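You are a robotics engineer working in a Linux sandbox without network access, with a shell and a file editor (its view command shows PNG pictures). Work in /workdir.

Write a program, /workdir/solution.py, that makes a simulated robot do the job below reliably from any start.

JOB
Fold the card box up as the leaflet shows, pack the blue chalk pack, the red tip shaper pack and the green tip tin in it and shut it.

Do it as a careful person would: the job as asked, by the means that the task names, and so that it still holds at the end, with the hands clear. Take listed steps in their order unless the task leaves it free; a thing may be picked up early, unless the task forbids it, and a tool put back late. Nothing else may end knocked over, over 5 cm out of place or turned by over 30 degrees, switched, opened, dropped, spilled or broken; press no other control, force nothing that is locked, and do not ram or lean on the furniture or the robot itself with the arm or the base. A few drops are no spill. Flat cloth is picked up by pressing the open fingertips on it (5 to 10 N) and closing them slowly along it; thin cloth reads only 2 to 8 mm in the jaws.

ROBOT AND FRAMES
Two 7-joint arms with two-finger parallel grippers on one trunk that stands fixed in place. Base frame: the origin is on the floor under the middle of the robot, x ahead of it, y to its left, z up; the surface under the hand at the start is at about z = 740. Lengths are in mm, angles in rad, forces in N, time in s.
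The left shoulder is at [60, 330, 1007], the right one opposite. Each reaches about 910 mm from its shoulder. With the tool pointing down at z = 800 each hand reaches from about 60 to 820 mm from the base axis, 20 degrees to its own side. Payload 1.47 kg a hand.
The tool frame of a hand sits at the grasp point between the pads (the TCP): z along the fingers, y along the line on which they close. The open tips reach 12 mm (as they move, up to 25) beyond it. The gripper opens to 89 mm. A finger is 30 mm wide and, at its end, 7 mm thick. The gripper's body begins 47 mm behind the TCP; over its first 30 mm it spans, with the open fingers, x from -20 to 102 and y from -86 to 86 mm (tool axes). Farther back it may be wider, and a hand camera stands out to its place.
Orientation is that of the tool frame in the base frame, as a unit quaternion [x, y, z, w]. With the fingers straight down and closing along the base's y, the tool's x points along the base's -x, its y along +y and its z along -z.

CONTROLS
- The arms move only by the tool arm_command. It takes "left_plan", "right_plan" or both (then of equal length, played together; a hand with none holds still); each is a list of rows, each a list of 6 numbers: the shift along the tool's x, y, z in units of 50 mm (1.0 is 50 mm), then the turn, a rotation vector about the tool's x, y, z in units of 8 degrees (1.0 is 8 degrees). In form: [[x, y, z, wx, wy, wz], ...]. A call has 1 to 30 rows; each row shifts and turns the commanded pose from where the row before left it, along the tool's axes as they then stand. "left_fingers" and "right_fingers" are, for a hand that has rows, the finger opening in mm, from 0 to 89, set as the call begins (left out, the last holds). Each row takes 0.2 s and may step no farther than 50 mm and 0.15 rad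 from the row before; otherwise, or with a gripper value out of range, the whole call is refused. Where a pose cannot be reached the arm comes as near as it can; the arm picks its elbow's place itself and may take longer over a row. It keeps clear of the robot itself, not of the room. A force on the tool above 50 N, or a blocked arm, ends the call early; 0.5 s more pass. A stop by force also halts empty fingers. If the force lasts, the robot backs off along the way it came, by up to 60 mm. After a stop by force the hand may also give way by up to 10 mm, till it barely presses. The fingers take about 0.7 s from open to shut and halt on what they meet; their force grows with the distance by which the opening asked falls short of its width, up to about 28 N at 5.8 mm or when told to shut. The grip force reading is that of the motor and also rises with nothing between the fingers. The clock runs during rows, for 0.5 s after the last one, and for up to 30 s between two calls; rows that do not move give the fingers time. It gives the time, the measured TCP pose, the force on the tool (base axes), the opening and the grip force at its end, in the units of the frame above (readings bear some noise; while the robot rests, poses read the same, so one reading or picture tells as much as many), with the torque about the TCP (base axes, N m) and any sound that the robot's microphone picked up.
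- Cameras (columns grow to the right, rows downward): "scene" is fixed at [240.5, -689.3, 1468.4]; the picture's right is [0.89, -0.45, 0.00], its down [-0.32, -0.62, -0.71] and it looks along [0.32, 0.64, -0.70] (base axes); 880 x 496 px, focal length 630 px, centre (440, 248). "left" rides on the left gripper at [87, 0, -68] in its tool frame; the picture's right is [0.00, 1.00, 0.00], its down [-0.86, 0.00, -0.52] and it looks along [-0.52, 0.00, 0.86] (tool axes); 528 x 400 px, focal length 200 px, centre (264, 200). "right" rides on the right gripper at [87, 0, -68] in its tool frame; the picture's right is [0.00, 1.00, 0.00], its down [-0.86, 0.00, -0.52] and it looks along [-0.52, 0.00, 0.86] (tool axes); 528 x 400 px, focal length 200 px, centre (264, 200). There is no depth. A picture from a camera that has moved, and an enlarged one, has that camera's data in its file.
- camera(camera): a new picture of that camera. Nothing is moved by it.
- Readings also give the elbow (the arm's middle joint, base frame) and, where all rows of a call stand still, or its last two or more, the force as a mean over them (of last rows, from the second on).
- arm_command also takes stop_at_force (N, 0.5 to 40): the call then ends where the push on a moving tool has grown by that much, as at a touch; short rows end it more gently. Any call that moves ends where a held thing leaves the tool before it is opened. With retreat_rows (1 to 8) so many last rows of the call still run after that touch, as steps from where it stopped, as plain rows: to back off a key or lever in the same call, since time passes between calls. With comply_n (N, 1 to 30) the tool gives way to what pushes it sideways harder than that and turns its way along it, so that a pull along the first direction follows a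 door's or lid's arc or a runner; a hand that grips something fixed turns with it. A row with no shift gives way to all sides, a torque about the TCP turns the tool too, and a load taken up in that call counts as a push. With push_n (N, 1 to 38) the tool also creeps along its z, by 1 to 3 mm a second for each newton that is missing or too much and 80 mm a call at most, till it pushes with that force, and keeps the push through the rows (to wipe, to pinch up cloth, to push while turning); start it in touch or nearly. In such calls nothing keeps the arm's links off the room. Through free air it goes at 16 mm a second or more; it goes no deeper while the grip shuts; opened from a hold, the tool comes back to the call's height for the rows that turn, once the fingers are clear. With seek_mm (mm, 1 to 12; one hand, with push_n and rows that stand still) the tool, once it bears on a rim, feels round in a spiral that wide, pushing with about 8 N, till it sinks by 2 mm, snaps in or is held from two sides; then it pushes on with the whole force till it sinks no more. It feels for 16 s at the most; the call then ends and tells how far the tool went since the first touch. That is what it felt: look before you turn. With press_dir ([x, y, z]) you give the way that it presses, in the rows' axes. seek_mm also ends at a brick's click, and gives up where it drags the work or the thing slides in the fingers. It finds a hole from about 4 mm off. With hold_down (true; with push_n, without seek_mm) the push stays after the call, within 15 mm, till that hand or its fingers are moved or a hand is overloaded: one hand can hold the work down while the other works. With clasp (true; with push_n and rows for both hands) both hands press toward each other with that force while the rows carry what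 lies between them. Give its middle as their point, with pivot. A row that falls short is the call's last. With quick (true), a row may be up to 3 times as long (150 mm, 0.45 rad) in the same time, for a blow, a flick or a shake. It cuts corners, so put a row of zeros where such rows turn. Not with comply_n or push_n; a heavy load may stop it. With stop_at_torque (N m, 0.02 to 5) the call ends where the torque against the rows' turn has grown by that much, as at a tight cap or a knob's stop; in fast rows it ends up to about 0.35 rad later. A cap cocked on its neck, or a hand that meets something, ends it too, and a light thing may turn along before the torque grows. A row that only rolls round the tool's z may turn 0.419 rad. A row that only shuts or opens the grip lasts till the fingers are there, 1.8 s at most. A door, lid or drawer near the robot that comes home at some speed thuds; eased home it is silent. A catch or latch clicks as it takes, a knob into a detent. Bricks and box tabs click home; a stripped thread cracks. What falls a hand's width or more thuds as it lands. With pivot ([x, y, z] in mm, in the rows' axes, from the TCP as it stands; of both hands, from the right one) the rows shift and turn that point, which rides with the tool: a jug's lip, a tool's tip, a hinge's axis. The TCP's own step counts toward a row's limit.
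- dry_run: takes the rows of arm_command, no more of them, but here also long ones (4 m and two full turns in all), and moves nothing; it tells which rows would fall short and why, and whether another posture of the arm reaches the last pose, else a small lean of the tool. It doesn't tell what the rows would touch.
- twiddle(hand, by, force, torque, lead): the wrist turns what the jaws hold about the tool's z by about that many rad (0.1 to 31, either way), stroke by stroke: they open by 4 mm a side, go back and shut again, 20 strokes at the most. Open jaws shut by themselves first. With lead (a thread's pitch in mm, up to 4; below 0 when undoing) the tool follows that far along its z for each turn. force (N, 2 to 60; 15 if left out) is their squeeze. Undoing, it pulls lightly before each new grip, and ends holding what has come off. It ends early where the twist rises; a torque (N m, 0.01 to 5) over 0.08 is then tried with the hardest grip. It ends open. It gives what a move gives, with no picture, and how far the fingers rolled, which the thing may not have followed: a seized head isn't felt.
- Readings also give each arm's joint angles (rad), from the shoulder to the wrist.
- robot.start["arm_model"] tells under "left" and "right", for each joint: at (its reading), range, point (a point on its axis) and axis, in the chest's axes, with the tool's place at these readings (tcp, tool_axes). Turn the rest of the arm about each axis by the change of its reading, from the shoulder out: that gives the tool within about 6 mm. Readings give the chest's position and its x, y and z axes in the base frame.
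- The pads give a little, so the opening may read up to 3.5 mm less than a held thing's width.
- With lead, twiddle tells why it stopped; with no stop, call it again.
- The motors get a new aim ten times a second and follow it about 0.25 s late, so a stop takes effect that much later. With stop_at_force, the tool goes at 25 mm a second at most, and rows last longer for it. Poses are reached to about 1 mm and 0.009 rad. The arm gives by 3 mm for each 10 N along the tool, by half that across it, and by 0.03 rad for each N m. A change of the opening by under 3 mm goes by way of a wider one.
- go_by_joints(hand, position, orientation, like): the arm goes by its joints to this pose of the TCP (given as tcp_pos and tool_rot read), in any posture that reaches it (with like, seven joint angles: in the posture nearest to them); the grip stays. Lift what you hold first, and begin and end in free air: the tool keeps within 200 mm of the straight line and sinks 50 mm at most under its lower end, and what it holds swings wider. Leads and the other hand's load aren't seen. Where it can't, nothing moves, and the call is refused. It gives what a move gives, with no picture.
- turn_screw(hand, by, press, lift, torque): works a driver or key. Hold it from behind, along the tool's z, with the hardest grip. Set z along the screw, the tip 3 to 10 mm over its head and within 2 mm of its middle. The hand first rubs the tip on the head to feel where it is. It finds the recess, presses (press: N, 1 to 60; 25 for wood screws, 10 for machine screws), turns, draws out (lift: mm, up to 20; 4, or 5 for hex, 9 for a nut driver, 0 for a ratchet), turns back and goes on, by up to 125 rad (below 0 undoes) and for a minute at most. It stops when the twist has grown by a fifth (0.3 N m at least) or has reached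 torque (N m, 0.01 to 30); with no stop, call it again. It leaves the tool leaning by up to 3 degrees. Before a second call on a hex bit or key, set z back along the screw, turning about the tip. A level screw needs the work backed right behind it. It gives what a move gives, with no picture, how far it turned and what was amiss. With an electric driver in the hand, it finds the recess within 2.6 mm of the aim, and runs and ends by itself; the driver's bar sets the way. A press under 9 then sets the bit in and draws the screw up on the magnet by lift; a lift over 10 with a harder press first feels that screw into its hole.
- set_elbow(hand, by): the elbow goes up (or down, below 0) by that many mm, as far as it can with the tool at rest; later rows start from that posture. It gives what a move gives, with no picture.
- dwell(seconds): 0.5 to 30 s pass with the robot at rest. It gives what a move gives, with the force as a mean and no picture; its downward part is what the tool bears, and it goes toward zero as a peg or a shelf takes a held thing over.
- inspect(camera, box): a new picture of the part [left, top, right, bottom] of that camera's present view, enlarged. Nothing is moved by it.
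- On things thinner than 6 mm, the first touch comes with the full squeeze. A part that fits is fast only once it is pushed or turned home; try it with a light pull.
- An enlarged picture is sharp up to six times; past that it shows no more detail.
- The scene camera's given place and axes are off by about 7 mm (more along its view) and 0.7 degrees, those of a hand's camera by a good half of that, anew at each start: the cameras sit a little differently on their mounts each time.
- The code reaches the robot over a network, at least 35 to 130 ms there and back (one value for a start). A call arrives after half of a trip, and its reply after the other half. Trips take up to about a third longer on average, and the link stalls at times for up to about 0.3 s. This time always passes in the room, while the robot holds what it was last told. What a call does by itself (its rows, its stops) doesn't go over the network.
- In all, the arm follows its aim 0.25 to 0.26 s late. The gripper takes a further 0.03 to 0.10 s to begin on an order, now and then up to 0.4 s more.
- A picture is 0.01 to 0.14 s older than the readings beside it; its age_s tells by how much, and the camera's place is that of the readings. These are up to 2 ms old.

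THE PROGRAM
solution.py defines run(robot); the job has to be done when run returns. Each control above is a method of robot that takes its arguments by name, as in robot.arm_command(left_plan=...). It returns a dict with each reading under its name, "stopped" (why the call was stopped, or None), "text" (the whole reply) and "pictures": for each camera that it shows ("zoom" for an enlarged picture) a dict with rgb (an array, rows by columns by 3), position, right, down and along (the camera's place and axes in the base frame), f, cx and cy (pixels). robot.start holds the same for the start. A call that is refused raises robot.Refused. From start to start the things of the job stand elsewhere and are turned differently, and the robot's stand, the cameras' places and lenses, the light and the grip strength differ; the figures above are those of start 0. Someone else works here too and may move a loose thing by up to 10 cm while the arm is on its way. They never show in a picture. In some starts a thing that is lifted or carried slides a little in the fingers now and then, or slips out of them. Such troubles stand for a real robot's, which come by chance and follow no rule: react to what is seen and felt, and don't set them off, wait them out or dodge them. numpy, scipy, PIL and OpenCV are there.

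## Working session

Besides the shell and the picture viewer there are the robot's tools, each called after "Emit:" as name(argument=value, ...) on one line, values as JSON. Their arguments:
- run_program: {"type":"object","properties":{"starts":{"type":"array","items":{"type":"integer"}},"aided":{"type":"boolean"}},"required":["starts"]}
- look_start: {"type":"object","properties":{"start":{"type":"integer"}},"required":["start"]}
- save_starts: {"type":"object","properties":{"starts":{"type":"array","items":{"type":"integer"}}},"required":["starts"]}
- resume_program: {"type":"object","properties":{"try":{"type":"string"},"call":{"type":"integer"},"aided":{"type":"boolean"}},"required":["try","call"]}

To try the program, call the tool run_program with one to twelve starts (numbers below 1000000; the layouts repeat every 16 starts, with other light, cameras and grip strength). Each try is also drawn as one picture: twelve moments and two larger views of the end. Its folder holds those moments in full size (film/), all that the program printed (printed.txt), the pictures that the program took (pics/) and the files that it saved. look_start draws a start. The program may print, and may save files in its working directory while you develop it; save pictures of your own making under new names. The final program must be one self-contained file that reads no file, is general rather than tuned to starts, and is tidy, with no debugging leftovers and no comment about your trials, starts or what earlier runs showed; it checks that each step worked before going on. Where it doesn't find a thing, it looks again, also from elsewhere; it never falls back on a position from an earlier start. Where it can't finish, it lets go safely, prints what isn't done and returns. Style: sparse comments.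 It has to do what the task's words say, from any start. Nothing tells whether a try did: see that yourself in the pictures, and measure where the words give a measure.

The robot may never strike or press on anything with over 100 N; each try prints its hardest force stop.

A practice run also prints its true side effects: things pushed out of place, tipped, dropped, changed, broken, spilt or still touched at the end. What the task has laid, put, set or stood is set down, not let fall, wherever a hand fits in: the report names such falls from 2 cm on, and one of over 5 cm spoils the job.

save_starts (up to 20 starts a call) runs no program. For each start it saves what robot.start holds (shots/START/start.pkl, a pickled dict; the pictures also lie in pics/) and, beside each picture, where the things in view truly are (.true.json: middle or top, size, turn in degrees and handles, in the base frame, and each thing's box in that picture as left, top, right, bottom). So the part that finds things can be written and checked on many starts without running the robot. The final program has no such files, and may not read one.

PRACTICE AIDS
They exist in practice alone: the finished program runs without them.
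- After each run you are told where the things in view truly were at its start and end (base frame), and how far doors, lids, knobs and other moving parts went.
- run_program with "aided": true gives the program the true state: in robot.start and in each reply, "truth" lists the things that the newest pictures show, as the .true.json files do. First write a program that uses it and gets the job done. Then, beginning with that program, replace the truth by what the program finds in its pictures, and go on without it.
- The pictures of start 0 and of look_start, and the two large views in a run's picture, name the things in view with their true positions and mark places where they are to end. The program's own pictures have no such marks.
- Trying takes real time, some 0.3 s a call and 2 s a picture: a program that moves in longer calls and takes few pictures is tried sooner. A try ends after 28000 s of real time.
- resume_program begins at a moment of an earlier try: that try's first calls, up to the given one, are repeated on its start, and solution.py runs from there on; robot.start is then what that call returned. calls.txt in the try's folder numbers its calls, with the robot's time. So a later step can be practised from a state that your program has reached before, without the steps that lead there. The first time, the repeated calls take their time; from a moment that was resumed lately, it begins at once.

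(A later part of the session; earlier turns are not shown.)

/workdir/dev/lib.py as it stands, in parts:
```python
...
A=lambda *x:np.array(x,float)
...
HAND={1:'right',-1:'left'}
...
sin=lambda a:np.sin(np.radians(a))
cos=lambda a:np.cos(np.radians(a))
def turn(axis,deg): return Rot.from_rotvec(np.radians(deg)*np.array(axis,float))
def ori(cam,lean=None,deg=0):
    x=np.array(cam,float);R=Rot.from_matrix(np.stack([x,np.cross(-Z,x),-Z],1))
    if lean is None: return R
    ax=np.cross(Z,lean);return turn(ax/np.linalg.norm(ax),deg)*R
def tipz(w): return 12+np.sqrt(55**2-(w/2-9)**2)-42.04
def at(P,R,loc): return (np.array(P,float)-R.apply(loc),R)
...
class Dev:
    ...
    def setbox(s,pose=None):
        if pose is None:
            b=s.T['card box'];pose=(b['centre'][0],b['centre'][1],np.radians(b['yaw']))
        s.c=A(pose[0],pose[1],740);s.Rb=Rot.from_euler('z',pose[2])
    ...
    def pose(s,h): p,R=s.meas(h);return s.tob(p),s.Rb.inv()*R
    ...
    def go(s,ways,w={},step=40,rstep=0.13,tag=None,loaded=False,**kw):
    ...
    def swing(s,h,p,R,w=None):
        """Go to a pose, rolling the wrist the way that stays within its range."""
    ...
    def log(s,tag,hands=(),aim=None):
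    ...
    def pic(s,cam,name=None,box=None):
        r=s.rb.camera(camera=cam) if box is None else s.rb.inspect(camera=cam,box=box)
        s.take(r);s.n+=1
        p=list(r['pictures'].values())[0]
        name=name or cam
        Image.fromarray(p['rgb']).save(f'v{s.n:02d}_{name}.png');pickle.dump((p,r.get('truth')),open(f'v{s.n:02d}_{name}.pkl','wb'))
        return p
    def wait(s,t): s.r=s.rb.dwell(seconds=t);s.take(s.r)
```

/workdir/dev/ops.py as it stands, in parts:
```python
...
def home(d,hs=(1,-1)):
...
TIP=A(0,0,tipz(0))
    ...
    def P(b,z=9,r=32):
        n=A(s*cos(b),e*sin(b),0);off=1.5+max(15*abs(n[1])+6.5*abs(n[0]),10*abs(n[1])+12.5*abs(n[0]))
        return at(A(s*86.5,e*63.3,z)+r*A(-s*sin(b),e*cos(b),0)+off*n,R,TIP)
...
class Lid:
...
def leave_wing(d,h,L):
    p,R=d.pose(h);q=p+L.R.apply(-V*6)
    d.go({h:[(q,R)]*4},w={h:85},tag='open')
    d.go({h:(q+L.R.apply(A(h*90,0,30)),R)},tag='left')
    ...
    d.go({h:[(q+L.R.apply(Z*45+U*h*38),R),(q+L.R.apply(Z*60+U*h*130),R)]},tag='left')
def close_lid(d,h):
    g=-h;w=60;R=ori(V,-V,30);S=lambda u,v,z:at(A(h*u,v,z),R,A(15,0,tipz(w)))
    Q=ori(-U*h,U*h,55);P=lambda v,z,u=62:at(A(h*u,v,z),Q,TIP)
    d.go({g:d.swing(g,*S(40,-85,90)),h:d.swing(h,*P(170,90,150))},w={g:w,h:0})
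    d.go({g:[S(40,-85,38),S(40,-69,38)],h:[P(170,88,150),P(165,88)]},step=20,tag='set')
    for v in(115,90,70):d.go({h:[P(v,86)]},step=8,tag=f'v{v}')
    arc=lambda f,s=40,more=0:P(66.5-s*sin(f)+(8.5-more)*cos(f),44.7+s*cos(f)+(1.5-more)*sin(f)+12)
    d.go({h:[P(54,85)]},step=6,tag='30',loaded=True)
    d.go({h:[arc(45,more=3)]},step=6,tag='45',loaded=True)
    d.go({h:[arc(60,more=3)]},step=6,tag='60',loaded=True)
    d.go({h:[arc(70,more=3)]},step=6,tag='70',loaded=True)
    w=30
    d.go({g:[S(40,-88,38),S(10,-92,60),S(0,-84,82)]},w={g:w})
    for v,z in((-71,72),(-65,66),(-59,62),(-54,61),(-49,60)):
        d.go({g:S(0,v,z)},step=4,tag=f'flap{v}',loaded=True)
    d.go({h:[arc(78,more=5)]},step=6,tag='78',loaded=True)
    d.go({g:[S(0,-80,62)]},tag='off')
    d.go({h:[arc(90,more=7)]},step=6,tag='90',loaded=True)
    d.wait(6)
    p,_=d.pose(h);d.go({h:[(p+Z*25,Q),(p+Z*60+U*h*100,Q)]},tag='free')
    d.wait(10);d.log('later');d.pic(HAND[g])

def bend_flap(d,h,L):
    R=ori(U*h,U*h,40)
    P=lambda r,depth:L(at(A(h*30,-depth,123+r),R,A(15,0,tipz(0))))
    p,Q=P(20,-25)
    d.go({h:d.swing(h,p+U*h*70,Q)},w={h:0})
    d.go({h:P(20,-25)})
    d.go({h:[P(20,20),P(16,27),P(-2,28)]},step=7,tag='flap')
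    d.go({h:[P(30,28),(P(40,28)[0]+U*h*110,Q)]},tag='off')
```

View /workdir/runs/034_start11/film.png

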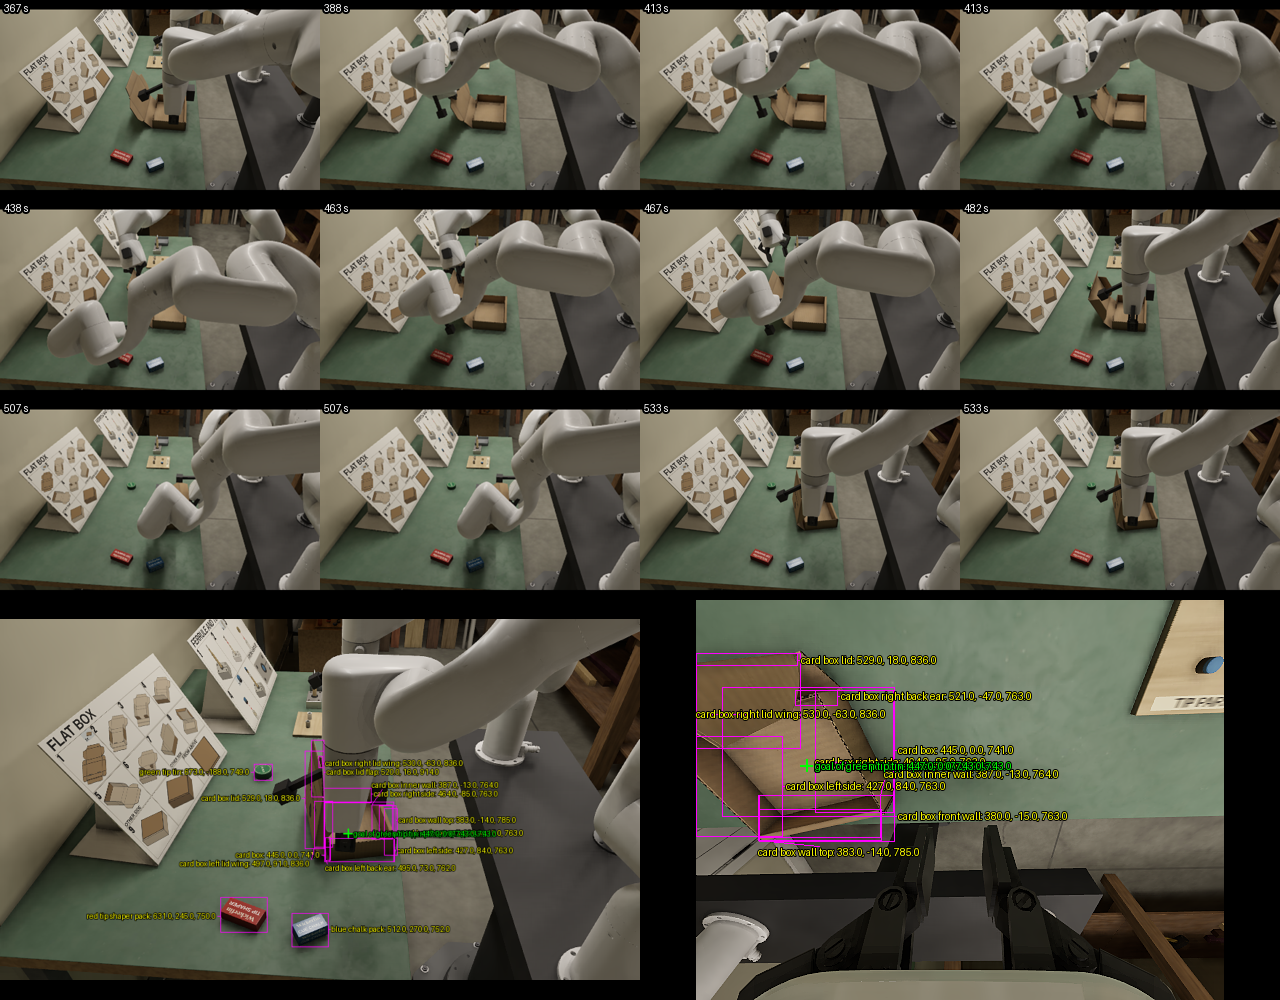

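```bash
cd /workdir; tail -n 34 runs/034_start11/calls.txt | cut -c1-110 | head -16; cat dev/mk.sh
python - <<'E'
import re
s=open('dev/ops.py').read()
a=s.index('def close_lid');b=s.index('def bend_flap')
new='''def close_lid(d,h):
    g=-h;w=60;R=ori(-V,-V,30);S=lambda u,v,z:at(A(h*u,v,z),R,A(-14,0,tipz(w)))
    Q=ori(-U*h,U*h,55);P=lambda v,z,u=62:at(A(h*u,v,z),Q,TIP)
    d.go({g:d.swing(g,*S(40,-85,90)),h:d.swing(h,*P(170,90,150))},w={g:w,h:0})
    d.go({g:[S(40,-85,38),S(40,-69,38)],h:[P(170,88,150),P(165,88)]},step=20,tag='set')
    for v in(90,70):d.go({h:[P(v,86)]},step=8,tag=f'v{v}')
    arc=lambda f,s=40,more=0:P(66.5-s*sin(f)+(8.5-more)*cos(f),44.7+s*cos(f)+(1.5-more)*sin(f)+12)
    d.go({h:[P(54,85)]},step=6,tag='30',loaded=True)
    d.go({h:[arc(45,more=3)]},step=6,tag='45',loaded=True)
    d.go({h:[arc(58,more=3)]},step=6,tag='58',loaded=True)
    d.go({h:[arc(66,more=3)]},step=6,tag='66',loaded=True)
    w=30;R=ori(-V,-V,20)
    d.go({g:[S(40,-100,42),S(10,-105,70),S(0,-95,102),S(0,-74,100)]},w={g:w})
    for v,z in((-69,88),(-63,79),(-55,73),(-46,71)):
        d.go({g:S(0,v,z)},step=4,tag=f'flap{v}',loaded=True)
    d.go({h:[arc(73,more=3)],g:S(0,-48,62)},step=3,tag='73',loaded=True)
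    d.go({h:[arc(79,more=5)],g:S(0,-50,56)},step=3,tag='79',loaded=True)
    d.go({g:[S(0,-80,60)]},tag='off')
    d.go({h:[arc(90,more=7)]},step=6,tag='90',loaded=True)
    d.wait(6)
    p,_=d.pose(h);d.go({h:[(p+Z*25,Q),(p+Z*60+U*h*100,Q)]},tag='free')
    d.wait(10);d.log('later');d.pic(HAND[h])

'''
open('dev/ops.py','w').write(s[:a]+new+s[b:])
E
cat > dev/e10.py <<'E'
def run(robot):
    d=Dev(robot);d.pic('scene');d.show=('BW','LID','LW','RW','FL');d.setbox()
    close_lid(d,-1);home(d);d.pic('scene');d.log('end')
E
dev/mk.sh dev/ops.py dev/e10.py
```

```text
232 466.6 s arm_command
233 466.7 s camera
234 468.8 s arm_command
235 469.8 s arm_command
236 472.8 s arm_command
237 474.3 s arm_command
238 475.7 s arm_command
239 477.7 s arm_command
240 481.5 s arm_command
241 481.6 s camera
242 487.2 s arm_command
243 489.5 s arm_command
244 491.5 s arm_command
245 492.9 s arm_command
246 494.2 s arm_command
247 495.5 s arm_command
#!/bin/bash
cat /workdir/dev/lib.py "$@" > /workdir/solution.py
```

```bash
cd /workdir; cat > dev/e10.py <<'E'
def run(robot):
    d=Dev(robot);d.pic('scene');d.setbox((472,4,np.radians(-92)));d.show=('BW','LID','LW','RW','FL')
    L=Lid(96,33,23)
    bend_flap(d,1,L);leave_wing(d,-1,L);home(d);d.pic('scene');d.setbox()
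    close_lid(d,-1);home(d);d.pic('scene');d.log('end')
E
dev/mk.sh dev/ops.py dev/e10.py
```

```text
(no output)
```

Emit:
resume_program(try="runs/031_start11", call=232, aided=true)

```text
start 11: the program ran to its end; ended at 538 s after 32 calls; force stops 0; side effects: none; picture: runs/035_start11/film.png
truly, at the start (base frame, mm): card box middle [529.0, 9.0, 741.0], turned -78.0 degrees; blue chalk pack middle [512.0, 270.0, 752.0], turned -150.0 degrees; card box inside top [530.0, 9.0, 743.0], turned -78.0 degrees; red tip shaper pack middle [631.0, 245.0, 750.0], turned -20.0 degrees; green tip tin middle [673.0, -188.0, 749.0], turned 111.0 degrees; card box left side middle [507.0, 114.0, 741.0], turned to 0.0 degrees (shut 90.0, open 0.0); card box left front ear middle [418.0, 96.0, 741.0], turned to -0.0 degrees (shut 90.0, open 0.0); card box left back ear middle [592.0, 132.0, 741.0], turned to 0.0 degrees (shut 90.0, open 0.0); card box right front ear middle [462.0, -116.0, 741.0], turned to -0.0 degrees (shut 90.0, open 0.0); card box right side middle [551.0, -97.0, 741.0], turned to 0.0 degrees (shut 90.0, open 0.0); card box inner wall middle [394.0, -20.0, 741.0], turned to 0.0 degrees (shut 90.0, open 0.0); card box wall top middle [418.0, -15.0, 741.0], turned to -0.0 degrees (shut 90.0, open 0.0); card box front wall middle [442.0, -10.0, 741.0], turned to -0.0 degrees (shut 90.0, open 0.0); card box left lid wing middle [679.0, 140.0, 741.0], turned to 0.0 degrees (shut 90.0, open 0.0); card box back wall middle [615.0, 27.0, 741.0], turned to -0.0 degrees (shut 90.0, open 0.0); card box right back ear middle [637.0, -79.0, 741.0], turned to 0.0 degrees (shut 90.0, open 0.0)
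truly, at the end (base frame, mm): card box middle [476.0, 28.0, 741.0], turned -78.0 degrees; blue chalk pack middle [512.0, 270.0, 752.0], turned -150.0 degrees; card box inside top [478.0, 28.0, 743.0], turned -78.0 degrees; red tip shaper pack middle [631.0, 245.0, 750.0], turned -20.0 degrees; green tip tin middle [673.0, -188.0, 749.0], turned 111.0 degrees; card box left lid wing middle [520.0, 118.0, 833.0], turned to 103.4 degrees (shut 90.0, open 0.0); card box left side middle [458.0, 112.0, 763.0], turned to 91.6 degrees (shut 90.0, open 0.0); card box lid flap middle [526.0, 39.0, 908.0], turned to 23.5 degrees (shut 90.0, open 0.0); card box left back ear middle [525.0, 102.0, 762.0], turned to 88.1 degrees (shut 90.0, open 0.0); card box right lid wing middle [554.0, -37.0, 833.0], turned to 98.8 degrees (shut 90.0, open 0.0); card box lid middle [552.0, 45.0, 835.0], turned to 53.2 degrees (shut 90.0, open 0.0); card box right side middle [495.0, -57.0, 763.0], turned to 90.3 degrees (shut 90.0, open 0.0); card box wall top middle [414.0, 14.0, 785.0], turned to 83.4 degrees (shut 90.0, open 0.0); card box back wall middle [554.0, 45.0, 758.0], turned to 51.5 degrees (shut 90.0, open 0.0); card box inner wall middle [418.0, 15.0, 764.0], turned to 95.5 degrees (shut 90.0, open 0.0); card box right back ear middle [552.0, -19.0, 763.0], turned to 88.2 degrees (shut 90.0, open 0.0)
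truly, parts that move: card box left side turns from 90 (shut) to 0 (open) degrees: 0 at the start, 0 to 91.7 on the way, 91.6 at the end; card box left front ear turns from 90 (shut) to 0 (open) degrees: -0 at the start, -0 to -0 on the way, -0 at the end; card box left back ear turns from 90 (shut) to 0 (open) degrees: 0 at the start, 0 to 90.1 on the way, 88.1 at the end; card box right front ear turns from 90 (shut) to 0 (open) degrees: -0 at the start, -0 to -0 on the way, -0 at the end; card box right side turns from 90 (shut) to 0 (open) degrees: 0 at the start, 0 to 90.3 on the way, 90.3 at the end; card box inner wall turns from 90 (shut) to 0 (open) degrees: 0 at the start, 0 to 95.6 on the way, 95.5 at the end; card box wall top turns from 90 (shut) to 0 (open) degrees: -0 at the start, -0 to 83.4 on the way, 83.4 at the end; card box front wall turns from 90 (shut) to 0 (open) degrees: -0 at the start, -0 to 90.6 on the way, 89.3 at the end
473s flap: R(33,129,183) F(-1,3,2) w0 | BW=44 LID=22 LW=172 RW=99 FL=89 b(-8,-3,2,-93,t0)
476s off: R(140,143,218) F(1,0,-0) w0 E5/0 | BW=46 LID=21 LW=172 RW=99 FL=43 b(-7,-0,2,-92,t0)
477s open: L(-80,125,119) F(-1,1,-0) w85 | BW=46 LID=19 LW=104 RW=99 FL=43 b(-6,-0,1,-92,t0)
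478s left: L(-168,136,147) F(-0,-0,1) w85 | BW=46 LID=19 LW=104 RW=99 FL=43 b(-6,-0,1,-92,t0)
492s set: R(-41,-90,49) F(0,1,-1) w60 L(-82,166,101) F(-1,0,1) w0 | BW=46 LID=19 LW=104 RW=99 FL=43 b(-0,2,1,-92,t0)
495s v90: L(-82,89,101) F(-1,-0,-0) w0 | BW=74 LID=23 LW=104 RW=99 FL=43 b(1,1,2,-92,t0)
496s v70: L(-81,71,99) F(-1,1,-0) w0 | BW=85 LID=25 LW=104 FL=43 b(1,1,2,-92,t0)
497s 30: L(-82,56,98) F(-1,3,0) w0 | BW=91 LID=32 LW=103 FL=43 b(-0,1,3,-92,t1)
498s 45: L(-82,44,99) F(-0,3,0) w0 | BW=91 LID=44 LW=103 RW=99 FL=43 b(0,-1,2,-92,t0)
499s 58: L(-82,37,91) F(-0,2,2) w0 | BW=91 LID=59 LW=103 RW=99 FL=43 b(0,-1,1,-92,t0)
500s 66: L(-82,34,86) F(0,2,2) w0 | BW=91 LID=67 LW=103 RW=99 FL=43 b(0,-1,1,-92,t0)
504s flap-69: R(0,-90,106) F(-0,-1,0) w30 | BW=91 LID=68 LW=103 RW=99 FL=43 b(2,1,1,-90,t0)
505s flap-63: R(1,-84,98) F(-1,-1,0) w30 | BW=90 LID=71 LW=103 RW=99 FL=43 b(2,3,1,-89,t0)
506s flap-55: R(1,-76,91) F(0,0,0) w30 | BW=90 LID=74 LW=103 RW=99 FL=43 b(2,11,1,-89,t0)
507s flap-46: R(1,-68,90) F(1,-1,-0) w30 | BW=90 LID=76 LW=103 RW=99 FL=43 b(1,18,1,-88,t0)
509s 73: L(-81,30,81) F(0,-1,2) w0 R(1,-69,81) F(0,-0,1) w30 | BW=90 LID=80 LW=103 RW=99 FL=43 b(1,17,1,-88,t0)
510s 79: L(-82,29,76) F(-0,1,3) w0 R(1,-70,75) F(-1,1,1) w30 | BW=91 LID=85 LW=103 RW=99 FL=39 b(1,17,1,-88,t0)
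511s off: R(1,-101,78) F(0,-0,0) w30 | BW=91 LID=85 LW=103 RW=99 FL=37 b(1,17,1,-88,t0)
512s 90: L(-82,30,73) F(-2,-0,18) w0 E9/1 | BW=88 LID=90 LW=103 RW=99 FL=9 b(1,17,1,-88,t0)
520s free: L(-182,26,126) F(1,-0,0) w0 E9/0 | BW=52 LID=53 LW=103 RW=99 FL=24 b(-18,3,1,-78,t0)
530s later: | BW=52 LID=53 LW=103 RW=99 FL=24 b(-18,3,1,-78,t0)
538s end: | BW=52 LID=53 LW=103 RW=99 FL=24 b(-18,3,1,-78,t0)
```

```bash
cd /workdir; python - <<'E'
s=open('dev/ops.py').read()
a=s.index('def close_lid');b=s.index('def bend_flap')
new='''def close_lid(d,h):
    g=-h;w=60
    S=lambda u,v,z,t=25:at(A(h*u,v,z),ori(-V,-V,t),A(-14,0,tipz(w)))
    Q=ori(V,U*h,55);C=lambda v,z,roll=0,u=55:at(A(h*u,v,z),turn(U,-roll)*Q,A(-13,h*7,tipz(0)))
    d.go({g:d.swing(g,*S(40,-85,90)),h:d.swing(h,*C(160,80,0,150))},w={g:w,h:0})
    d.go({g:[S(40,-85,38),S(40,-69,38)],h:[C(160,76,0,150),C(155,76)]},step=20,tag='set')
    d.go({h:[C(62,76)]},step=8,tag='v62')
    d.go({h:[C(47,76),C(40,69,8)]},step=6,tag='45',loaded=True)
    d.go({h:[C(42,59,16),C(46,55,22)]},step=5,tag='62',loaded=True)
    down=lambda:[float(x) for x in d.pose(h)[1].inv().apply(A(0,-.2,-.98))]
    d.go({h:[d.pose(h)]*10},push_n=18,hold_down=True,press_dir=down(),tag='pin')
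    w=30
    d.go({g:[S(40,-95,42),S(0,-100,76,0),S(0,-78,76,0)]},w={g:w})
    for v,z in((-70,66),(-61,59),(-50,55)):
        d.go({g:S(0,v,z,0)},step=4,tag=f'flap{v}',loaded=True)
    p,R=d.pose(h);E=A(0,66.5,46)
    rot=lambda a:(E+turn(U,a).apply(p-E),turn(U,a)*R)
    d.go({h:[rot(4),rot(8),rot(11)]},push_n=20,hold_down=True,press_dir=down(),rstep=0.03,tag='79')
    d.go({g:[S(0,-80,58,0)]},tag='off')
    p,R=d.pose(h)
    d.go({h:[rot(4),rot(8),rot(13)]},push_n=22,hold_down=True,press_dir=down(),rstep=0.03,tag='90')
    d.go({g:[S(0,-80,70,0),S(0,-25,70,0)]},w={g:0});w=0
    d.go({g:S(0,-25,38,0)},stop_at_force=8,step=3,tag='press')
    d.wait(6)
    p,R=d.pose(h);d.go({h:[(p+Z*25,R),(p+Z*60+U*h*100,R)]},tag='free')
    d.go({g:S(0,-25,110,0)},tag='free')
    d.wait(10);d.log('later');d.pic(HAND[h])

'''
s=s[:a]+new+s[b:]
s=s.replace("P(-2,28)]},step=7,tag='flap')","P(-11,28)]},step=7,tag='flap');d.wait(5)").replace("d.go({h:[P(30,28),","d.go({h:[P(0,30),P(30,28),")
open('dev/ops.py','w').write(s)
E
dev/mk.sh dev/ops.py dev/e10.py
```

```text
(no output)
```

Emit:
resume_program(try="runs/031_start11", call=232, aided=true)

```text
start 11: the program ran to its end; ended at 551 s after 34 calls; force stops 0; side effects: none; picture: runs/036_start11/film.png
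truly, at the start (base frame, mm): card box middle [529.0, 9.0, 741.0], turned -78.0 degrees; blue chalk pack middle [512.0, 270.0, 752.0], turned -150.0 degrees; card box inside top [530.0, 9.0, 743.0], turned -78.0 degrees; red tip shaper pack middle [631.0, 245.0, 750.0], turned -20.0 degrees; green tip tin middle [673.0, -188.0, 749.0], turned 111.0 degrees; card box left side middle [507.0, 114.0, 741.0], turned to 0.0 degrees (shut 90.0, open 0.0); card box left front ear middle [418.0, 96.0, 741.0], turned to -0.0 degrees (shut 90.0, open 0.0); card box left back ear middle [592.0, 132.0, 741.0], turned to 0.0 degrees (shut 90.0, open 0.0); card box right front ear middle [462.0, -116.0, 741.0], turned to -0.0 degrees (shut 90.0, open 0.0); card box right side middle [551.0, -97.0, 741.0], turned to 0.0 degrees (shut 90.0, open 0.0); card box inner wall middle [394.0, -20.0, 741.0], turned to 0.0 degrees (shut 90.0, open 0.0); card box wall top middle [418.0, -15.0, 741.0], turned to -0.0 degrees (shut 90.0, open 0.0); card box front wall middle [442.0, -10.0, 741.0], turned to -0.0 degrees (shut 90.0, open 0.0); card box left lid wing middle [679.0, 140.0, 741.0], turned to 0.0 degrees (shut 90.0, open 0.0); card box back wall middle [615.0, 27.0, 741.0], turned to -0.0 degrees (shut 90.0, open 0.0); card box right back ear middle [637.0, -79.0, 741.0], turned to 0.0 degrees (shut 90.0, open 0.0)
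truly, at the end (base frame, mm): card box middle [474.0, 8.0, 741.0], turned -91.0 degrees; blue chalk pack middle [512.0, 270.0, 752.0], turned -150.0 degrees; card box inside top [476.0, 8.0, 743.0], turned -91.0 degrees; red tip shaper pack middle [631.0, 245.0, 750.0], turned -20.0 degrees; green tip tin middle [673.0, -188.0, 749.0], turned 111.0 degrees; card box left lid wing middle [539.0, 85.0, 833.0], turned to 102.8 degrees (shut 90.0, open 0.0); card box right lid wing middle [536.0, -73.0, 833.0], turned to 98.8 degrees (shut 90.0, open 0.0); card box left side middle [476.0, 93.0, 763.0], turned to 91.6 degrees (shut 90.0, open 0.0); card box right side middle [473.0, -79.0, 763.0], turned to 90.3 degrees (shut 90.0, open 0.0); card box lid flap middle [527.0, 7.0, 906.0], turned to 30.2 degrees (shut 90.0, open 0.0); card box left back ear middle [539.0, 68.0, 762.0], turned to 88.1 degrees (shut 90.0, open 0.0); card box right back ear middle [537.0, -55.0, 763.0], turned to 88.4 degrees (shut 90.0, open 0.0); card box lid middle [553.0, 6.0, 835.0], turned to 53.3 degrees (shut 90.0, open 0.0); card box wall top middle [411.0, 9.0, 785.0], turned to 83.4 degrees (shut 90.0, open 0.0); card box inner wall middle [415.0, 9.0, 764.0], turned to 95.6 degrees (shut 90.0, open 0.0); card box front wall middle [408.0, 9.0, 763.0], turned to 89.4 degrees (shut 90.0, open 0.0)
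truly, parts that move: card box left side turns from 90 (shut) to 0 (open) degrees: 0 at the start, 0 to 91.7 on the way, 91.6 at the end; card box left front ear turns from 90 (shut) to 0 (open) degrees: -0 at the start, -0 to -0 on the way, -0 at the end; card box left back ear turns from 90 (shut) to 0 (open) degrees: 0 at the start, 0 to 90.1 on the way, 88.1 at the end; card box right front ear turns from 90 (shut) to 0 (open) degrees: -0 at the start, -0 to -0 on the way, -0 at the end; card box right side turns from 90 (shut) to 0 (open) degrees: 0 at the start, 0 to 90.3 on the way, 90.3 at the end; card box inner wall turns from 90 (shut) to 0 (open) degrees: 0 at the start, 0 to 95.6 on the way, 95.6 at the end; card box wall top turns from 90 (shut) to 0 (open) degrees: -0 at the start, -0 to 83.4 on the way, 83.4 at the end; card box front wall turns from 90 (shut) to 0 (open) degrees: -0 at the start, -0 to 90.6 on the way, 89.4 at the end
474s flap: R(32,126,178) F(-1,3,3) w0 E5/1 | BW=44 LID=23 LW=172 RW=99 FL=101 b(-8,-3,2,-93,t0)
481s off: R(141,143,216) F(-1,0,-0) w0 E5/0 | BW=46 LID=21 LW=172 RW=99 FL=58 b(-7,-0,2,-92,t0)
482s open: L(-80,125,119) F(-1,0,-0) w85 | BW=45 LID=19 LW=104 RW=99 FL=58 b(-6,-0,1,-92,t0)
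484s left: L(-169,136,146) F(1,1,1) w85 | BW=45 LID=19 LW=104 RW=99 FL=58 b(-6,-0,1,-92,t0)
498s set: R(-40,-90,50) F(0,-1,-0) w60 L(-71,167,96) F(-1,1,1) w0 | BW=45 LID=19 LW=104 RW=99 FL=58 b(-0,1,1,-92,t0)
501s v62: L(-71,74,96) F(0,2,1) w0 | BW=86 LID=24 LW=104 RW=99 FL=58 b(1,0,2,-92,t0)
503s 45: L(-72,57,87) F(1,4,0) w0 | BW=91 LID=44 LW=103 FL=58 b(0,-2,2,-92,t0)
504s 62: L(-70,64,71) F(-0,0,6) w0 E3/1 | BW=91 LID=56 LW=103 RW=99 FL=58 b(0,-1,1,-92,t0)
507s pin: L(-70,65,67) F(-1,1,19) w0 E4/1 | BW=88 LID=75 LW=103 RW=99 FL=58 b(1,0,1,-92,t0)
510s flap-70: R(-0,-83,92) F(-1,0,1) w30 | BW=88 LID=79 LW=103 RW=99 FL=58 b(1,0,1,-92,t0)
512s flap-61: R(-0,-74,84) F(0,-0,1) w30 | BW=88 LID=83 LW=103 RW=99 FL=57 b(1,0,1,-92,t0)
513s flap-50: R(-0,-66,81) F(1,-5,3) w30 | BW=87 LID=88 LW=103 RW=99 FL=35 b(2,2,1,-91,t0)
515s 79: L(-70,63,66) F(0,3,18) w0 | BW=87 LID=88 LW=103 RW=99 FL=35 b(2,2,1,-91,t0)
516s off: R(1,-91,83) F(1,0,-0) w30 E3/1 | BW=88 LID=86 LW=103 RW=99 FL=41 b(2,2,1,-91,t0)
518s 90: L(-70,59,67) F(1,0,22) w0 | BW=87 LID=88 LW=103 RW=99 FL=36 b(2,2,1,-91,t0)
522s press: R(-0,-38,75) F(-0,0,1) w0 E13/0 STOP row 10 (right hand): the force on the tool changed by as mu | BW=87 LID=91 LW=103 RW=99 FL=10 b(2,2,1,-91,t0)
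531s free: L(-170,54,116) F(0,-0,0) w0 E11/1 | BW=87 LID=90 LW=103 RW=99 FL=13 b(2,2,1,-91,t0)
532s free: R(-1,-39,133) F(0,-0,0) w0 | BW=83 LID=67 LW=103 RW=99 FL=27 b(2,2,1,-91,t0)
542s later: | BW=83 LID=67 LW=103 RW=99 FL=28 b(2,2,1,-91,t0)
551s end: | LID=53 LW=103 RW=99 FL=30 b(2,2,1,-91,t0)
```

```bash
cd /workdir; python - <<'E'
s=open('dev/ops.py').read()
s=s.replace("d.go({h:[C(42,59,16),C(46,55,22)]},step=5,tag='62',loaded=True)","d.go({h:[C(43,62,20),C(48,58,31)]},step=5,tag='62',loaded=True)")
s=s.replace("""    d.go({g:[S(40,-95,42),S(0,-100,76,0),S(0,-78,76,0)]},w={g:w})
    for v,z in((-70,66),(-61,59),(-50,55)):
        d.go({g:S(0,v,z,0)},step=4,tag=f'flap{v}',loaded=True)
""","""    d.go({g:[S(40,-95,42),S(0,-100,66,0),S(0,-86,66,-12)]},w={g:w})
    for v,z,t in((-72,62,-12),(-62,56,-6),(-50,52,5)):
        d.go({g:S(0,v,z,t)},step=4,tag=f'flap{v}',loaded=True)
""")
s=s.replace("d.go({h:[rot(4),rot(8),rot(11)]},push_n=20","d.go({h:[rot(4),rot(8)]},push_n=22,hold_down=True,press_dir=down(),rstep=0.03,tag='70');p,R=d.pose(h)\n    d.go({h:[rot(4),rot(9)]},push_n=22")
s=s.replace("d.go({h:[rot(4),rot(8),rot(13)]},push_n=22","d.go({h:[rot(4),rot(8),rot(14)]},push_n=22")
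open('dev/ops.py','w').write(s)
E
dev/mk.sh dev/ops.py dev/e10.py
```

```text
(no output)
```

Emit:
resume_program(try="runs/031_start11", call=232, aided=true)

```text
start 11: the program ran to its end; ended at 555 s after 35 calls; force stops 0; side effects: none; picture: runs/037_start11/film.png
truly, at the start (base frame, mm): card box middle [529.0, 9.0, 741.0], turned -78.0 degrees; blue chalk pack middle [512.0, 270.0, 752.0], turned -150.0 degrees; card box inside top [530.0, 9.0, 743.0], turned -78.0 degrees; red tip shaper pack middle [631.0, 245.0, 750.0], turned -20.0 degrees; green tip tin middle [673.0, -188.0, 749.0], turned 111.0 degrees; card box left side middle [507.0, 114.0, 741.0], turned to 0.0 degrees (shut 90.0, open 0.0); card box left front ear middle [418.0, 96.0, 741.0], turned to -0.0 degrees (shut 90.0, open 0.0); card box left back ear middle [592.0, 132.0, 741.0], turned to 0.0 degrees (shut 90.0, open 0.0); card box right front ear middle [462.0, -116.0, 741.0], turned to -0.0 degrees (shut 90.0, open 0.0); card box right side middle [551.0, -97.0, 741.0], turned to 0.0 degrees (shut 90.0, open 0.0); card box inner wall middle [394.0, -20.0, 741.0], turned to 0.0 degrees (shut 90.0, open 0.0); card box wall top middle [418.0, -15.0, 741.0], turned to -0.0 degrees (shut 90.0, open 0.0); card box front wall middle [442.0, -10.0, 741.0], turned to -0.0 degrees (shut 90.0, open 0.0); card box left lid wing middle [679.0, 140.0, 741.0], turned to 0.0 degrees (shut 90.0, open 0.0); card box back wall middle [615.0, 27.0, 741.0], turned to -0.0 degrees (shut 90.0, open 0.0); card box right back ear middle [637.0, -79.0, 741.0], turned to 0.0 degrees (shut 90.0, open 0.0)
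truly, at the end (base frame, mm): card box middle [460.0, 5.0, 741.0], turned -78.0 degrees; blue chalk pack middle [512.0, 270.0, 752.0], turned -150.0 degrees; card box inside top [462.0, 5.0, 743.0], turned -78.0 degrees; red tip shaper pack middle [631.0, 245.0, 750.0], turned -20.0 degrees; green tip tin middle [673.0, -188.0, 749.0], turned 111.0 degrees; card box left lid wing middle [530.0, 101.0, 840.0], turned to 103.3 degrees (shut 90.0, open 0.0); card box right side middle [479.0, -79.0, 763.0], turned to 90.3 degrees (shut 90.0, open 0.0); card box left side middle [442.0, 89.0, 763.0], turned to 91.6 degrees (shut 90.0, open 0.0); card box right lid wing middle [564.0, -54.0, 840.0], turned to 98.8 degrees (shut 90.0, open 0.0); card box left back ear middle [510.0, 79.0, 762.0], turned to 88.0 degrees (shut 90.0, open 0.0); card box lid flap middle [554.0, 26.0, 902.0], turned to 76.2 degrees (shut 90.0, open 0.0); card box lid middle [562.0, 27.0, 835.0], turned to 33.3 degrees (shut 90.0, open 0.0); card box wall top middle [398.0, -9.0, 785.0], turned to 83.4 degrees (shut 90.0, open 0.0); card box right back ear middle [536.0, -42.0, 763.0], turned to 88.4 degrees (shut 90.0, open 0.0); card box inner wall middle [402.0, -8.0, 764.0], turned to 95.6 degrees (shut 90.0, open 0.0); card box front wall middle [395.0, -9.0, 763.0], turned to 89.4 degrees (shut 90.0, open 0.0)
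truly, parts that move: card box left side turns from 90 (shut) to 0 (open) degrees: 0 at the start, 0 to 91.7 on the way, 91.6 at the end; card box left front ear turns from 90 (shut) to 0 (open) degrees: -0 at the start, -0 to -0 on the way, -0 at the end; card box left back ear turns from 90 (shut) to 0 (open) degrees: 0 at the start, 0 to 90.4 on the way, 88 at the end; card box right front ear turns from 90 (shut) to 0 (open) degrees: -0 at the start, -0 to -0 on the way, -0 at the end; card box right side turns from 90 (shut) to 0 (open) degrees: 0 at the start, 0 to 90.3 on the way, 90.3 at the end; card box inner wall turns from 90 (shut) to 0 (open) degrees: 0 at the start, 0 to 95.6 on the way, 95.6 at the end; card box wall top turns from 90 (shut) to 0 (open) degrees: -0 at the start, -0 to 83.4 on the way, 83.4 at the end; card box front wall turns from 90 (shut) to 0 (open) degrees: -0 at the start, -0 to 90.5 on the way, 89.4 at the end
474s flap: R(32,126,177) F(1,3,3) w0 E5/1 | BW=44 LID=23 LW=172 RW=99 FL=102 b(-8,-3,2,-93,t0)
482s off: R(140,143,216) F(-0,0,0) w0 E6/1 | BW=46 LID=21 LW=172 RW=99 FL=59 b(-7,-0,2,-92,t0)
483s open: L(-80,125,120) F(0,-0,1) w85 | BW=45 LID=19 LW=104 RW=99 FL=59 b(-6,1,1,-92,t0)
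485s left: L(-169,136,144) F(0,-1,-1) w85 | BW=45 LID=19 LW=104 RW=99 FL=59 b(-6,1,1,-92,t0)
501s set: R(-39,-92,51) F(-0,0,-0) w60 L(-73,167,97) F(0,0,0) w0 | BW=45 LID=19 LW=104 RW=99 FL=59 b(0,0,1,-92,t0)
504s v62: L(-71,76,96) F(-0,1,-0) w0 | BW=84 LID=23 LW=104 RW=99 FL=59 b(1,-1,2,-92,t0)
506s 45: L(-72,59,87) F(0,3,1) w0 E3/0 | BW=91 LID=41 LW=103 FL=59 b(0,-2,1,-91,t0)
508s 62: L(-70,71,70) F(1,1,3) w0 | BW=91 LID=42 LW=103 FL=59 b(1,-2,1,-92,t0)
510s pin: L(-70,72,65) F(-0,3,17) w0 E5/1 | BW=91 LID=52 LW=103 RW=99 FL=59 b(1,-2,1,-92,t0)
514s flap-72: R(-0,-80,90) F(-1,-1,1) w30 | BW=91 LID=50 LW=103 RW=99 FL=68 b(1,-2,1,-91,t0)
515s flap-62: R(-1,-73,82) F(1,-2,1) w30 | BW=91 LID=49 LW=103 RW=99 FL=83 b(1,-2,1,-91,t0)
516s flap-50: R(1,-66,75) F(0,-2,-1) w30 | BW=91 LID=49 LW=103 RW=99 FL=90 b(1,-3,1,-91,t0)
518s 70: L(-70,71,65) F(0,5,22) w0 | BW=91 LID=49 LW=103 RW=99 FL=91 b(1,-3,1,-91,t0)
520s 79: L(-70,69,67) F(-0,6,23) w0 | BW=91 LID=49 LW=103 RW=99 FL=91 b(1,-3,1,-91,t0)
521s off: R(-1,-93,83) F(-0,-1,-0) w30 | BW=91 LID=62 LW=103 RW=99 FL=55 b(1,-3,1,-91,t0)
523s 90: L(-70,63,67) F(-0,3,22) w0 | BW=91 LID=63 LW=103 RW=99 FL=55 b(1,-4,1,-91,t0)
524s None: R(-3,-46,97) F(4,-14,8) w0 E8/1 | BW=84 LID=59 LW=103 RW=99 FL=126 b(4,0,1,-88,t0)
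526s press: R(-3,-47,84) F(4,-9,2) w0 E24/2 STOP row 7 (right hand): the force on the tool changed by as muc | BW=87 LID=59 LW=103 RW=99 FL=132 b(4,1,1,-87,t0)
535s free: L(-168,59,117) F(0,0,0) w0 E15/1 | BW=70 LID=49 LW=103 RW=99 FL=102 b(5,-13,1,-78,t0)
536s free: R(-1,-39,134) F(-0,1,-1) w0 | BW=49 LID=33 LW=103 RW=99 FL=76 b(5,-13,1,-78,t0)
547s later: | BW=49 LID=33 LW=103 RW=99 FL=76 b(5,-13,1,-78,t0)
555s end: | LID=33 LW=103 RW=99 FL=76 b(5,-13,1,-78,t0)
```

```bash
cd /workdir; python - <<'E'
s=open('dev/ops.py').read()
a=s.index('def close_lid');b=s.index('def bend_flap')
new='''def close_lid(d,h):
    g=-h;w=60;W=72
    S=lambda u,v,z,t=25:at(A(h*u,v,z),ori(-V,-V,t),A(-14,0,tipz(w)))
    Q=ori(-U*h,U*h,55);B=lambda v,z,roll=36,u=62:at(A(h*u,v,z),turn(U,-roll)*Q,A(-13,h*W/2,tipz(W)))
    d.go({g:d.swing(g,*S(40,-85,90)),h:d.swing(h,*B(205,55,36,150))},w={g:w,h:W})
    d.go({g:[S(40,-85,38),S(40,-69,38)],h:[B(205,50,36,150),B(205,50)]},step=20,tag='set')
    d.go({h:[B(133,56)]},step=8,tag='0')
    d.go({h:[B(95,55)]},step=8,tag='30')
    d.go({h:[B(78,47)]},step=6,tag='45',loaded=True)
    d.go({h:[B(69,33)]},step=5,tag='62',loaded=True)
    w=30
    d.go({g:[S(40,-95,42),S(0,-100,66,0),S(0,-86,66,-12)]},w={g:w})
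    for v,z,t in((-72,62,-12),(-62,56,-6),(-49,52,5)):
        d.go({g:S(0,v,z,t)},step=4,tag=f'flap{v}',loaded=True)
    for r in(26,15): d.go({h:B(68.5,33,r)},rstep=0.04,tag=f'roll{r}',loaded=True)
    d.go({g:[S(0,-80,56,5)]},tag='off')
    d.go({h:B(68.5,33,4)},rstep=0.04,tag='90',loaded=True)
    d.go({g:[S(0,-80,70,0),S(0,-25,70,0)]},w={g:0});w=0
    d.go({g:S(0,-25,38,0)},stop_at_force=8,step=3,tag='press')
    d.wait(6)
    p,R=d.pose(h);d.go({h:[(p+Z*25+V*5,R),(p+Z*60+U*h*100,R)]},tag='free')
    d.go({g:S(0,-25,110,0)},tag='free')
    d.wait(10);d.log('later');d.pic(HAND[h])

'''
open('dev/ops.py','w').write(s[:a]+new+s[b:])
E
dev/mk.sh dev/ops.py dev/e10.py
```

```text
(no output)
```

Emit:
resume_program(try="runs/031_start11", call=232, aided=true)

```text
start 11: the program ran to its end; ended at 550 s after 35 calls; force stops 0; side effects: none; picture: runs/038_start11/film.png
truly, at the start (base frame, mm): card box middle [529.0, 9.0, 741.0], turned -78.0 degrees; blue chalk pack middle [512.0, 270.0, 752.0], turned -150.0 degrees; card box inside top [530.0, 9.0, 743.0], turned -78.0 degrees; red tip shaper pack middle [631.0, 245.0, 750.0], turned -20.0 degrees; green tip tin middle [673.0, -188.0, 749.0], turned 111.0 degrees; card box left side middle [507.0, 114.0, 741.0], turned to 0.0 degrees (shut 90.0, open 0.0); card box left front ear middle [418.0, 96.0, 741.0], turned to -0.0 degrees (shut 90.0, open 0.0); card box left back ear middle [592.0, 132.0, 741.0], turned to 0.0 degrees (shut 90.0, open 0.0); card box right front ear middle [462.0, -116.0, 741.0], turned to -0.0 degrees (shut 90.0, open 0.0); card box right side middle [551.0, -97.0, 741.0], turned to 0.0 degrees (shut 90.0, open 0.0); card box inner wall middle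 [394.0, -20.0, 741.0], turned to 0.0 degrees (shut 90.0, open 0.0); card box wall top middle [418.0, -15.0, 741.0], turned to -0.0 degrees (shut 90.0, open 0.0); card box front wall middle [442.0, -10.0, 741.0], turned to -0.0 degrees (shut 90.0, open 0.0); card box left lid wing middle [679.0, 140.0, 741.0], turned to 0.0 degrees (shut 90.0, open 0.0); card box back wall middle [615.0, 27.0, 741.0], turned to -0.0 degrees (shut 90.0, open 0.0); card box right back ear middle [637.0, -79.0, 741.0], turned to 0.0 degrees (shut 90.0, open 0.0)
truly, at the end (base frame, mm): blue chalk pack middle [512.0, 270.0, 752.0], turned -150.0 degrees; card box inside top [484.0, 12.0, 743.0], turned -77.0 degrees; red tip shaper pack middle [631.0, 245.0, 750.0], turned -20.0 degrees; green tip tin middle [673.0, -188.0, 749.0], turned 111.0 degrees; card box left side middle [463.0, 95.0, 763.0], turned to 91.6 degrees (shut 90.0, open 0.0); card box left lid wing middle [470.0, 89.0, 765.0], turned to 103.2 degrees (shut 90.0, open 0.0); card box right side middle [502.0, -73.0, 763.0], turned to 90.3 degrees (shut 90.0, open 0.0); card box right lid wing middle [506.0, -65.0, 765.0], turned to 98.8 degrees (shut 90.0, open 0.0); card box left back ear middle [530.0, 86.0, 762.0], turned to 89.4 degrees (shut 90.0, open 0.0); card box wall top middle [421.0, -3.0, 785.0], turned to 83.5 degrees (shut 90.0, open 0.0); card box lid middle [489.0, 13.0, 781.0], turned to 95.7 degrees (shut 90.0, open 0.0); card box inner wall middle [424.0, -3.0, 764.0], turned to 95.5 degrees (shut 90.0, open 0.0); card box front wall middle [418.0, -4.0, 763.0], turned to 89.4 degrees (shut 90.0, open 0.0); card box lid flap middle [429.0, -1.0, 761.0], turned to 83.8 degrees (shut 90.0, open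 0.0); card box back wall middle [548.0, 27.0, 763.0], turned to 87.3 degrees (shut 90.0, open 0.0); screw-on tip middle [536.0, -425.0, 755.0], turned -90.0 degrees
truly, parts that move: card box left side turns from 90 (shut) to 0 (open) degrees: 0 at the start, 0 to 91.7 on the way, 91.6 at the end; card box left front ear turns from 90 (shut) to 0 (open) degrees: -0 at the start, -0 to -0 on the way, -0 at the end; card box left back ear turns from 90 (shut) to 0 (open) degrees: 0 at the start, 0 to 90.1 on the way, 89.4 at the end; card box right front ear turns from 90 (shut) to 0 (open) degrees: -0 at the start, -0 to -0 on the way, -0 at the end; card box right side turns from 90 (shut) to 0 (open) degrees: 0 at the start, 0 to 90.3 on the way, 90.3 at the end; card box inner wall turns from 90 (shut) to 0 (open) degrees: 0 at the start, 0 to 95.6 on the way, 95.5 at the end; card box wall top turns from 90 (shut) to 0 (open) degrees: -0 at the start, -0 to 83.5 on the way, 83.5 at the end; card box front wall turns from 90 (shut) to 0 (open) degrees: -0 at the start, -0 to 89.5 on the way, 89.4 at the end
474s flap: R(33,125,176) F(-0,3,3) w0 E4/0 | BW=44 LID=23 LW=172 RW=99 FL=104 b(-8,-4,2,-93,t0)
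481s off: R(141,143,217) F(0,0,-0) w0 E5/0 | BW=46 LID=21 LW=172 RW=99 FL=60 b(-7,-0,2,-92,t0)
482s open: L(-79,125,119) F(0,-0,0) w85 | BW=45 LID=19 LW=104 RW=99 FL=60 b(-6,1,1,-92,t0)
484s left: L(-169,136,146) F(0,0,0) w85 | BW=45 LID=19 LW=104 RW=99 FL=60 b(-6,1,1,-92,t0)
498s set: R(-40,-90,50) F(0,-0,-0) w60 L(-69,188,87) F(-1,1,-0) w72 | BW=45 LID=19 LW=104 RW=99 FL=60 b(-0,1,1,-92,t0)
501s 0: L(-70,116,94) F(0,-0,-0) w72 | BW=76 LID=24 LW=104 FL=60 b(-1,2,2,-92,t0)
503s 30: L(-69,80,92) F(-0,1,0) w72 | BW=91 LID=33 LW=103 FL=60 b(-1,2,5,-92,t3)
504s 45: L(-68,62,84) F(0,2,0) w72 | BW=91 LID=51 LW=103 RW=99 FL=60 b(-0,3,7,-92,t4)
506s 62: L(-69,53,71) F(-1,2,1) w72 | BW=91 LID=63 LW=103 RW=99 FL=60 b(-1,1,1,-92,t0)
509s flap-72: R(-0,-81,88) F(0,-2,-0) w30 | BW=90 LID=60 LW=103 RW=99 FL=73 b(0,0,2,-90,t0)
510s flap-62: R(0,-74,82) F(-0,-4,-1) w30 | BW=90 LID=60 LW=103 RW=99 FL=87 b(-0,2,1,-88,t0)
511s flap-49: R(1,-64,74) F(2,-3,-2) w30 | BW=91 LID=60 LW=103 RW=99 FL=102 b(-0,5,2,-86,t0)
513s roll26: L(-69,47,69) F(-1,3,4) w72 | BW=91 LID=71 LW=103 RW=99 FL=108 b(-1,9,1,-82,t0)
515s roll15: L(-70,42,64) F(-0,2,5) w72 E3/0 | BW=89 LID=85 LW=103 RW=99 FL=93 b(-4,15,1,-78,t0)
516s off: R(-0,-96,80) F(-0,0,-0) w30 | BW=88 LID=89 LW=103 RW=99 FL=90 b(-1,10,1,-77,t0)
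517s 90: L(-68,36,61) F(-0,1,13) w73 E5/1 | BW=87 LID=96 LW=103 RW=99 FL=84 b(-1,10,1,-77,t0)
521s press: R(0,-40,71) F(0,-1,1) w0 E9/0 STOP row 11 (right hand): the force on the tool changed by as mu | BW=87 LID=96 LW=103 RW=99 FL=84 b(-1,10,1,-77,t0)
529s free: L(-168,35,120) F(0,0,-0) w72 | BW=87 LID=96 LW=103 RW=99 FL=84 b(-1,10,1,-77,t0)
531s free: R(-1,-39,135) F(-0,0,-0) w0 | BW=87 LID=96 LW=103 RW=99 FL=84 b(-1,10,1,-77,t0)
541s later: | BW=87 LID=96 LW=103 RW=99 FL=84 b(-1,10,1,-77,t0)
550s end: | LID=96 LW=103 RW=99 FL=84 b(-1,10,1,-77,t0)
```

```bash
cd /workdir
cp dev/ops.py dev/ops_038.py; ls shots/0 shots/0/pics; cat dev/mont.py; python dev/mont.py view/all_scene.png 4 440 $(for i in $(seq 0 15); do ls shots/$i/pics/*scene.png; done)
```

```text
shots/0:
pics
start.pkl

shots/0/pics:
000_left.json
000_left.png
000_left.true.json
000_right.json
000_right.png
000_right.true.json
000_scene.json
000_scene.png
000_scene.true.json
import sys
from PIL import Image
out=sys.argv[1]; n=int(sys.argv[2]); W=int(sys.argv[3])
ims=[Image.open(f).convert('RGB') for f in sys.argv[4:]]
ims=[im.resize((W,im.height*W//im.width),Image.LANCZOS) for im in ims]
H=max(im.height for im in ims)
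M=Image.new('RGB',(W*n,H*((len(ims)+n-1)//n)))
for i,im in enumerate(ims): M.paste(im,((i%n)*W,(i//n)*H))
M.save(out)
```

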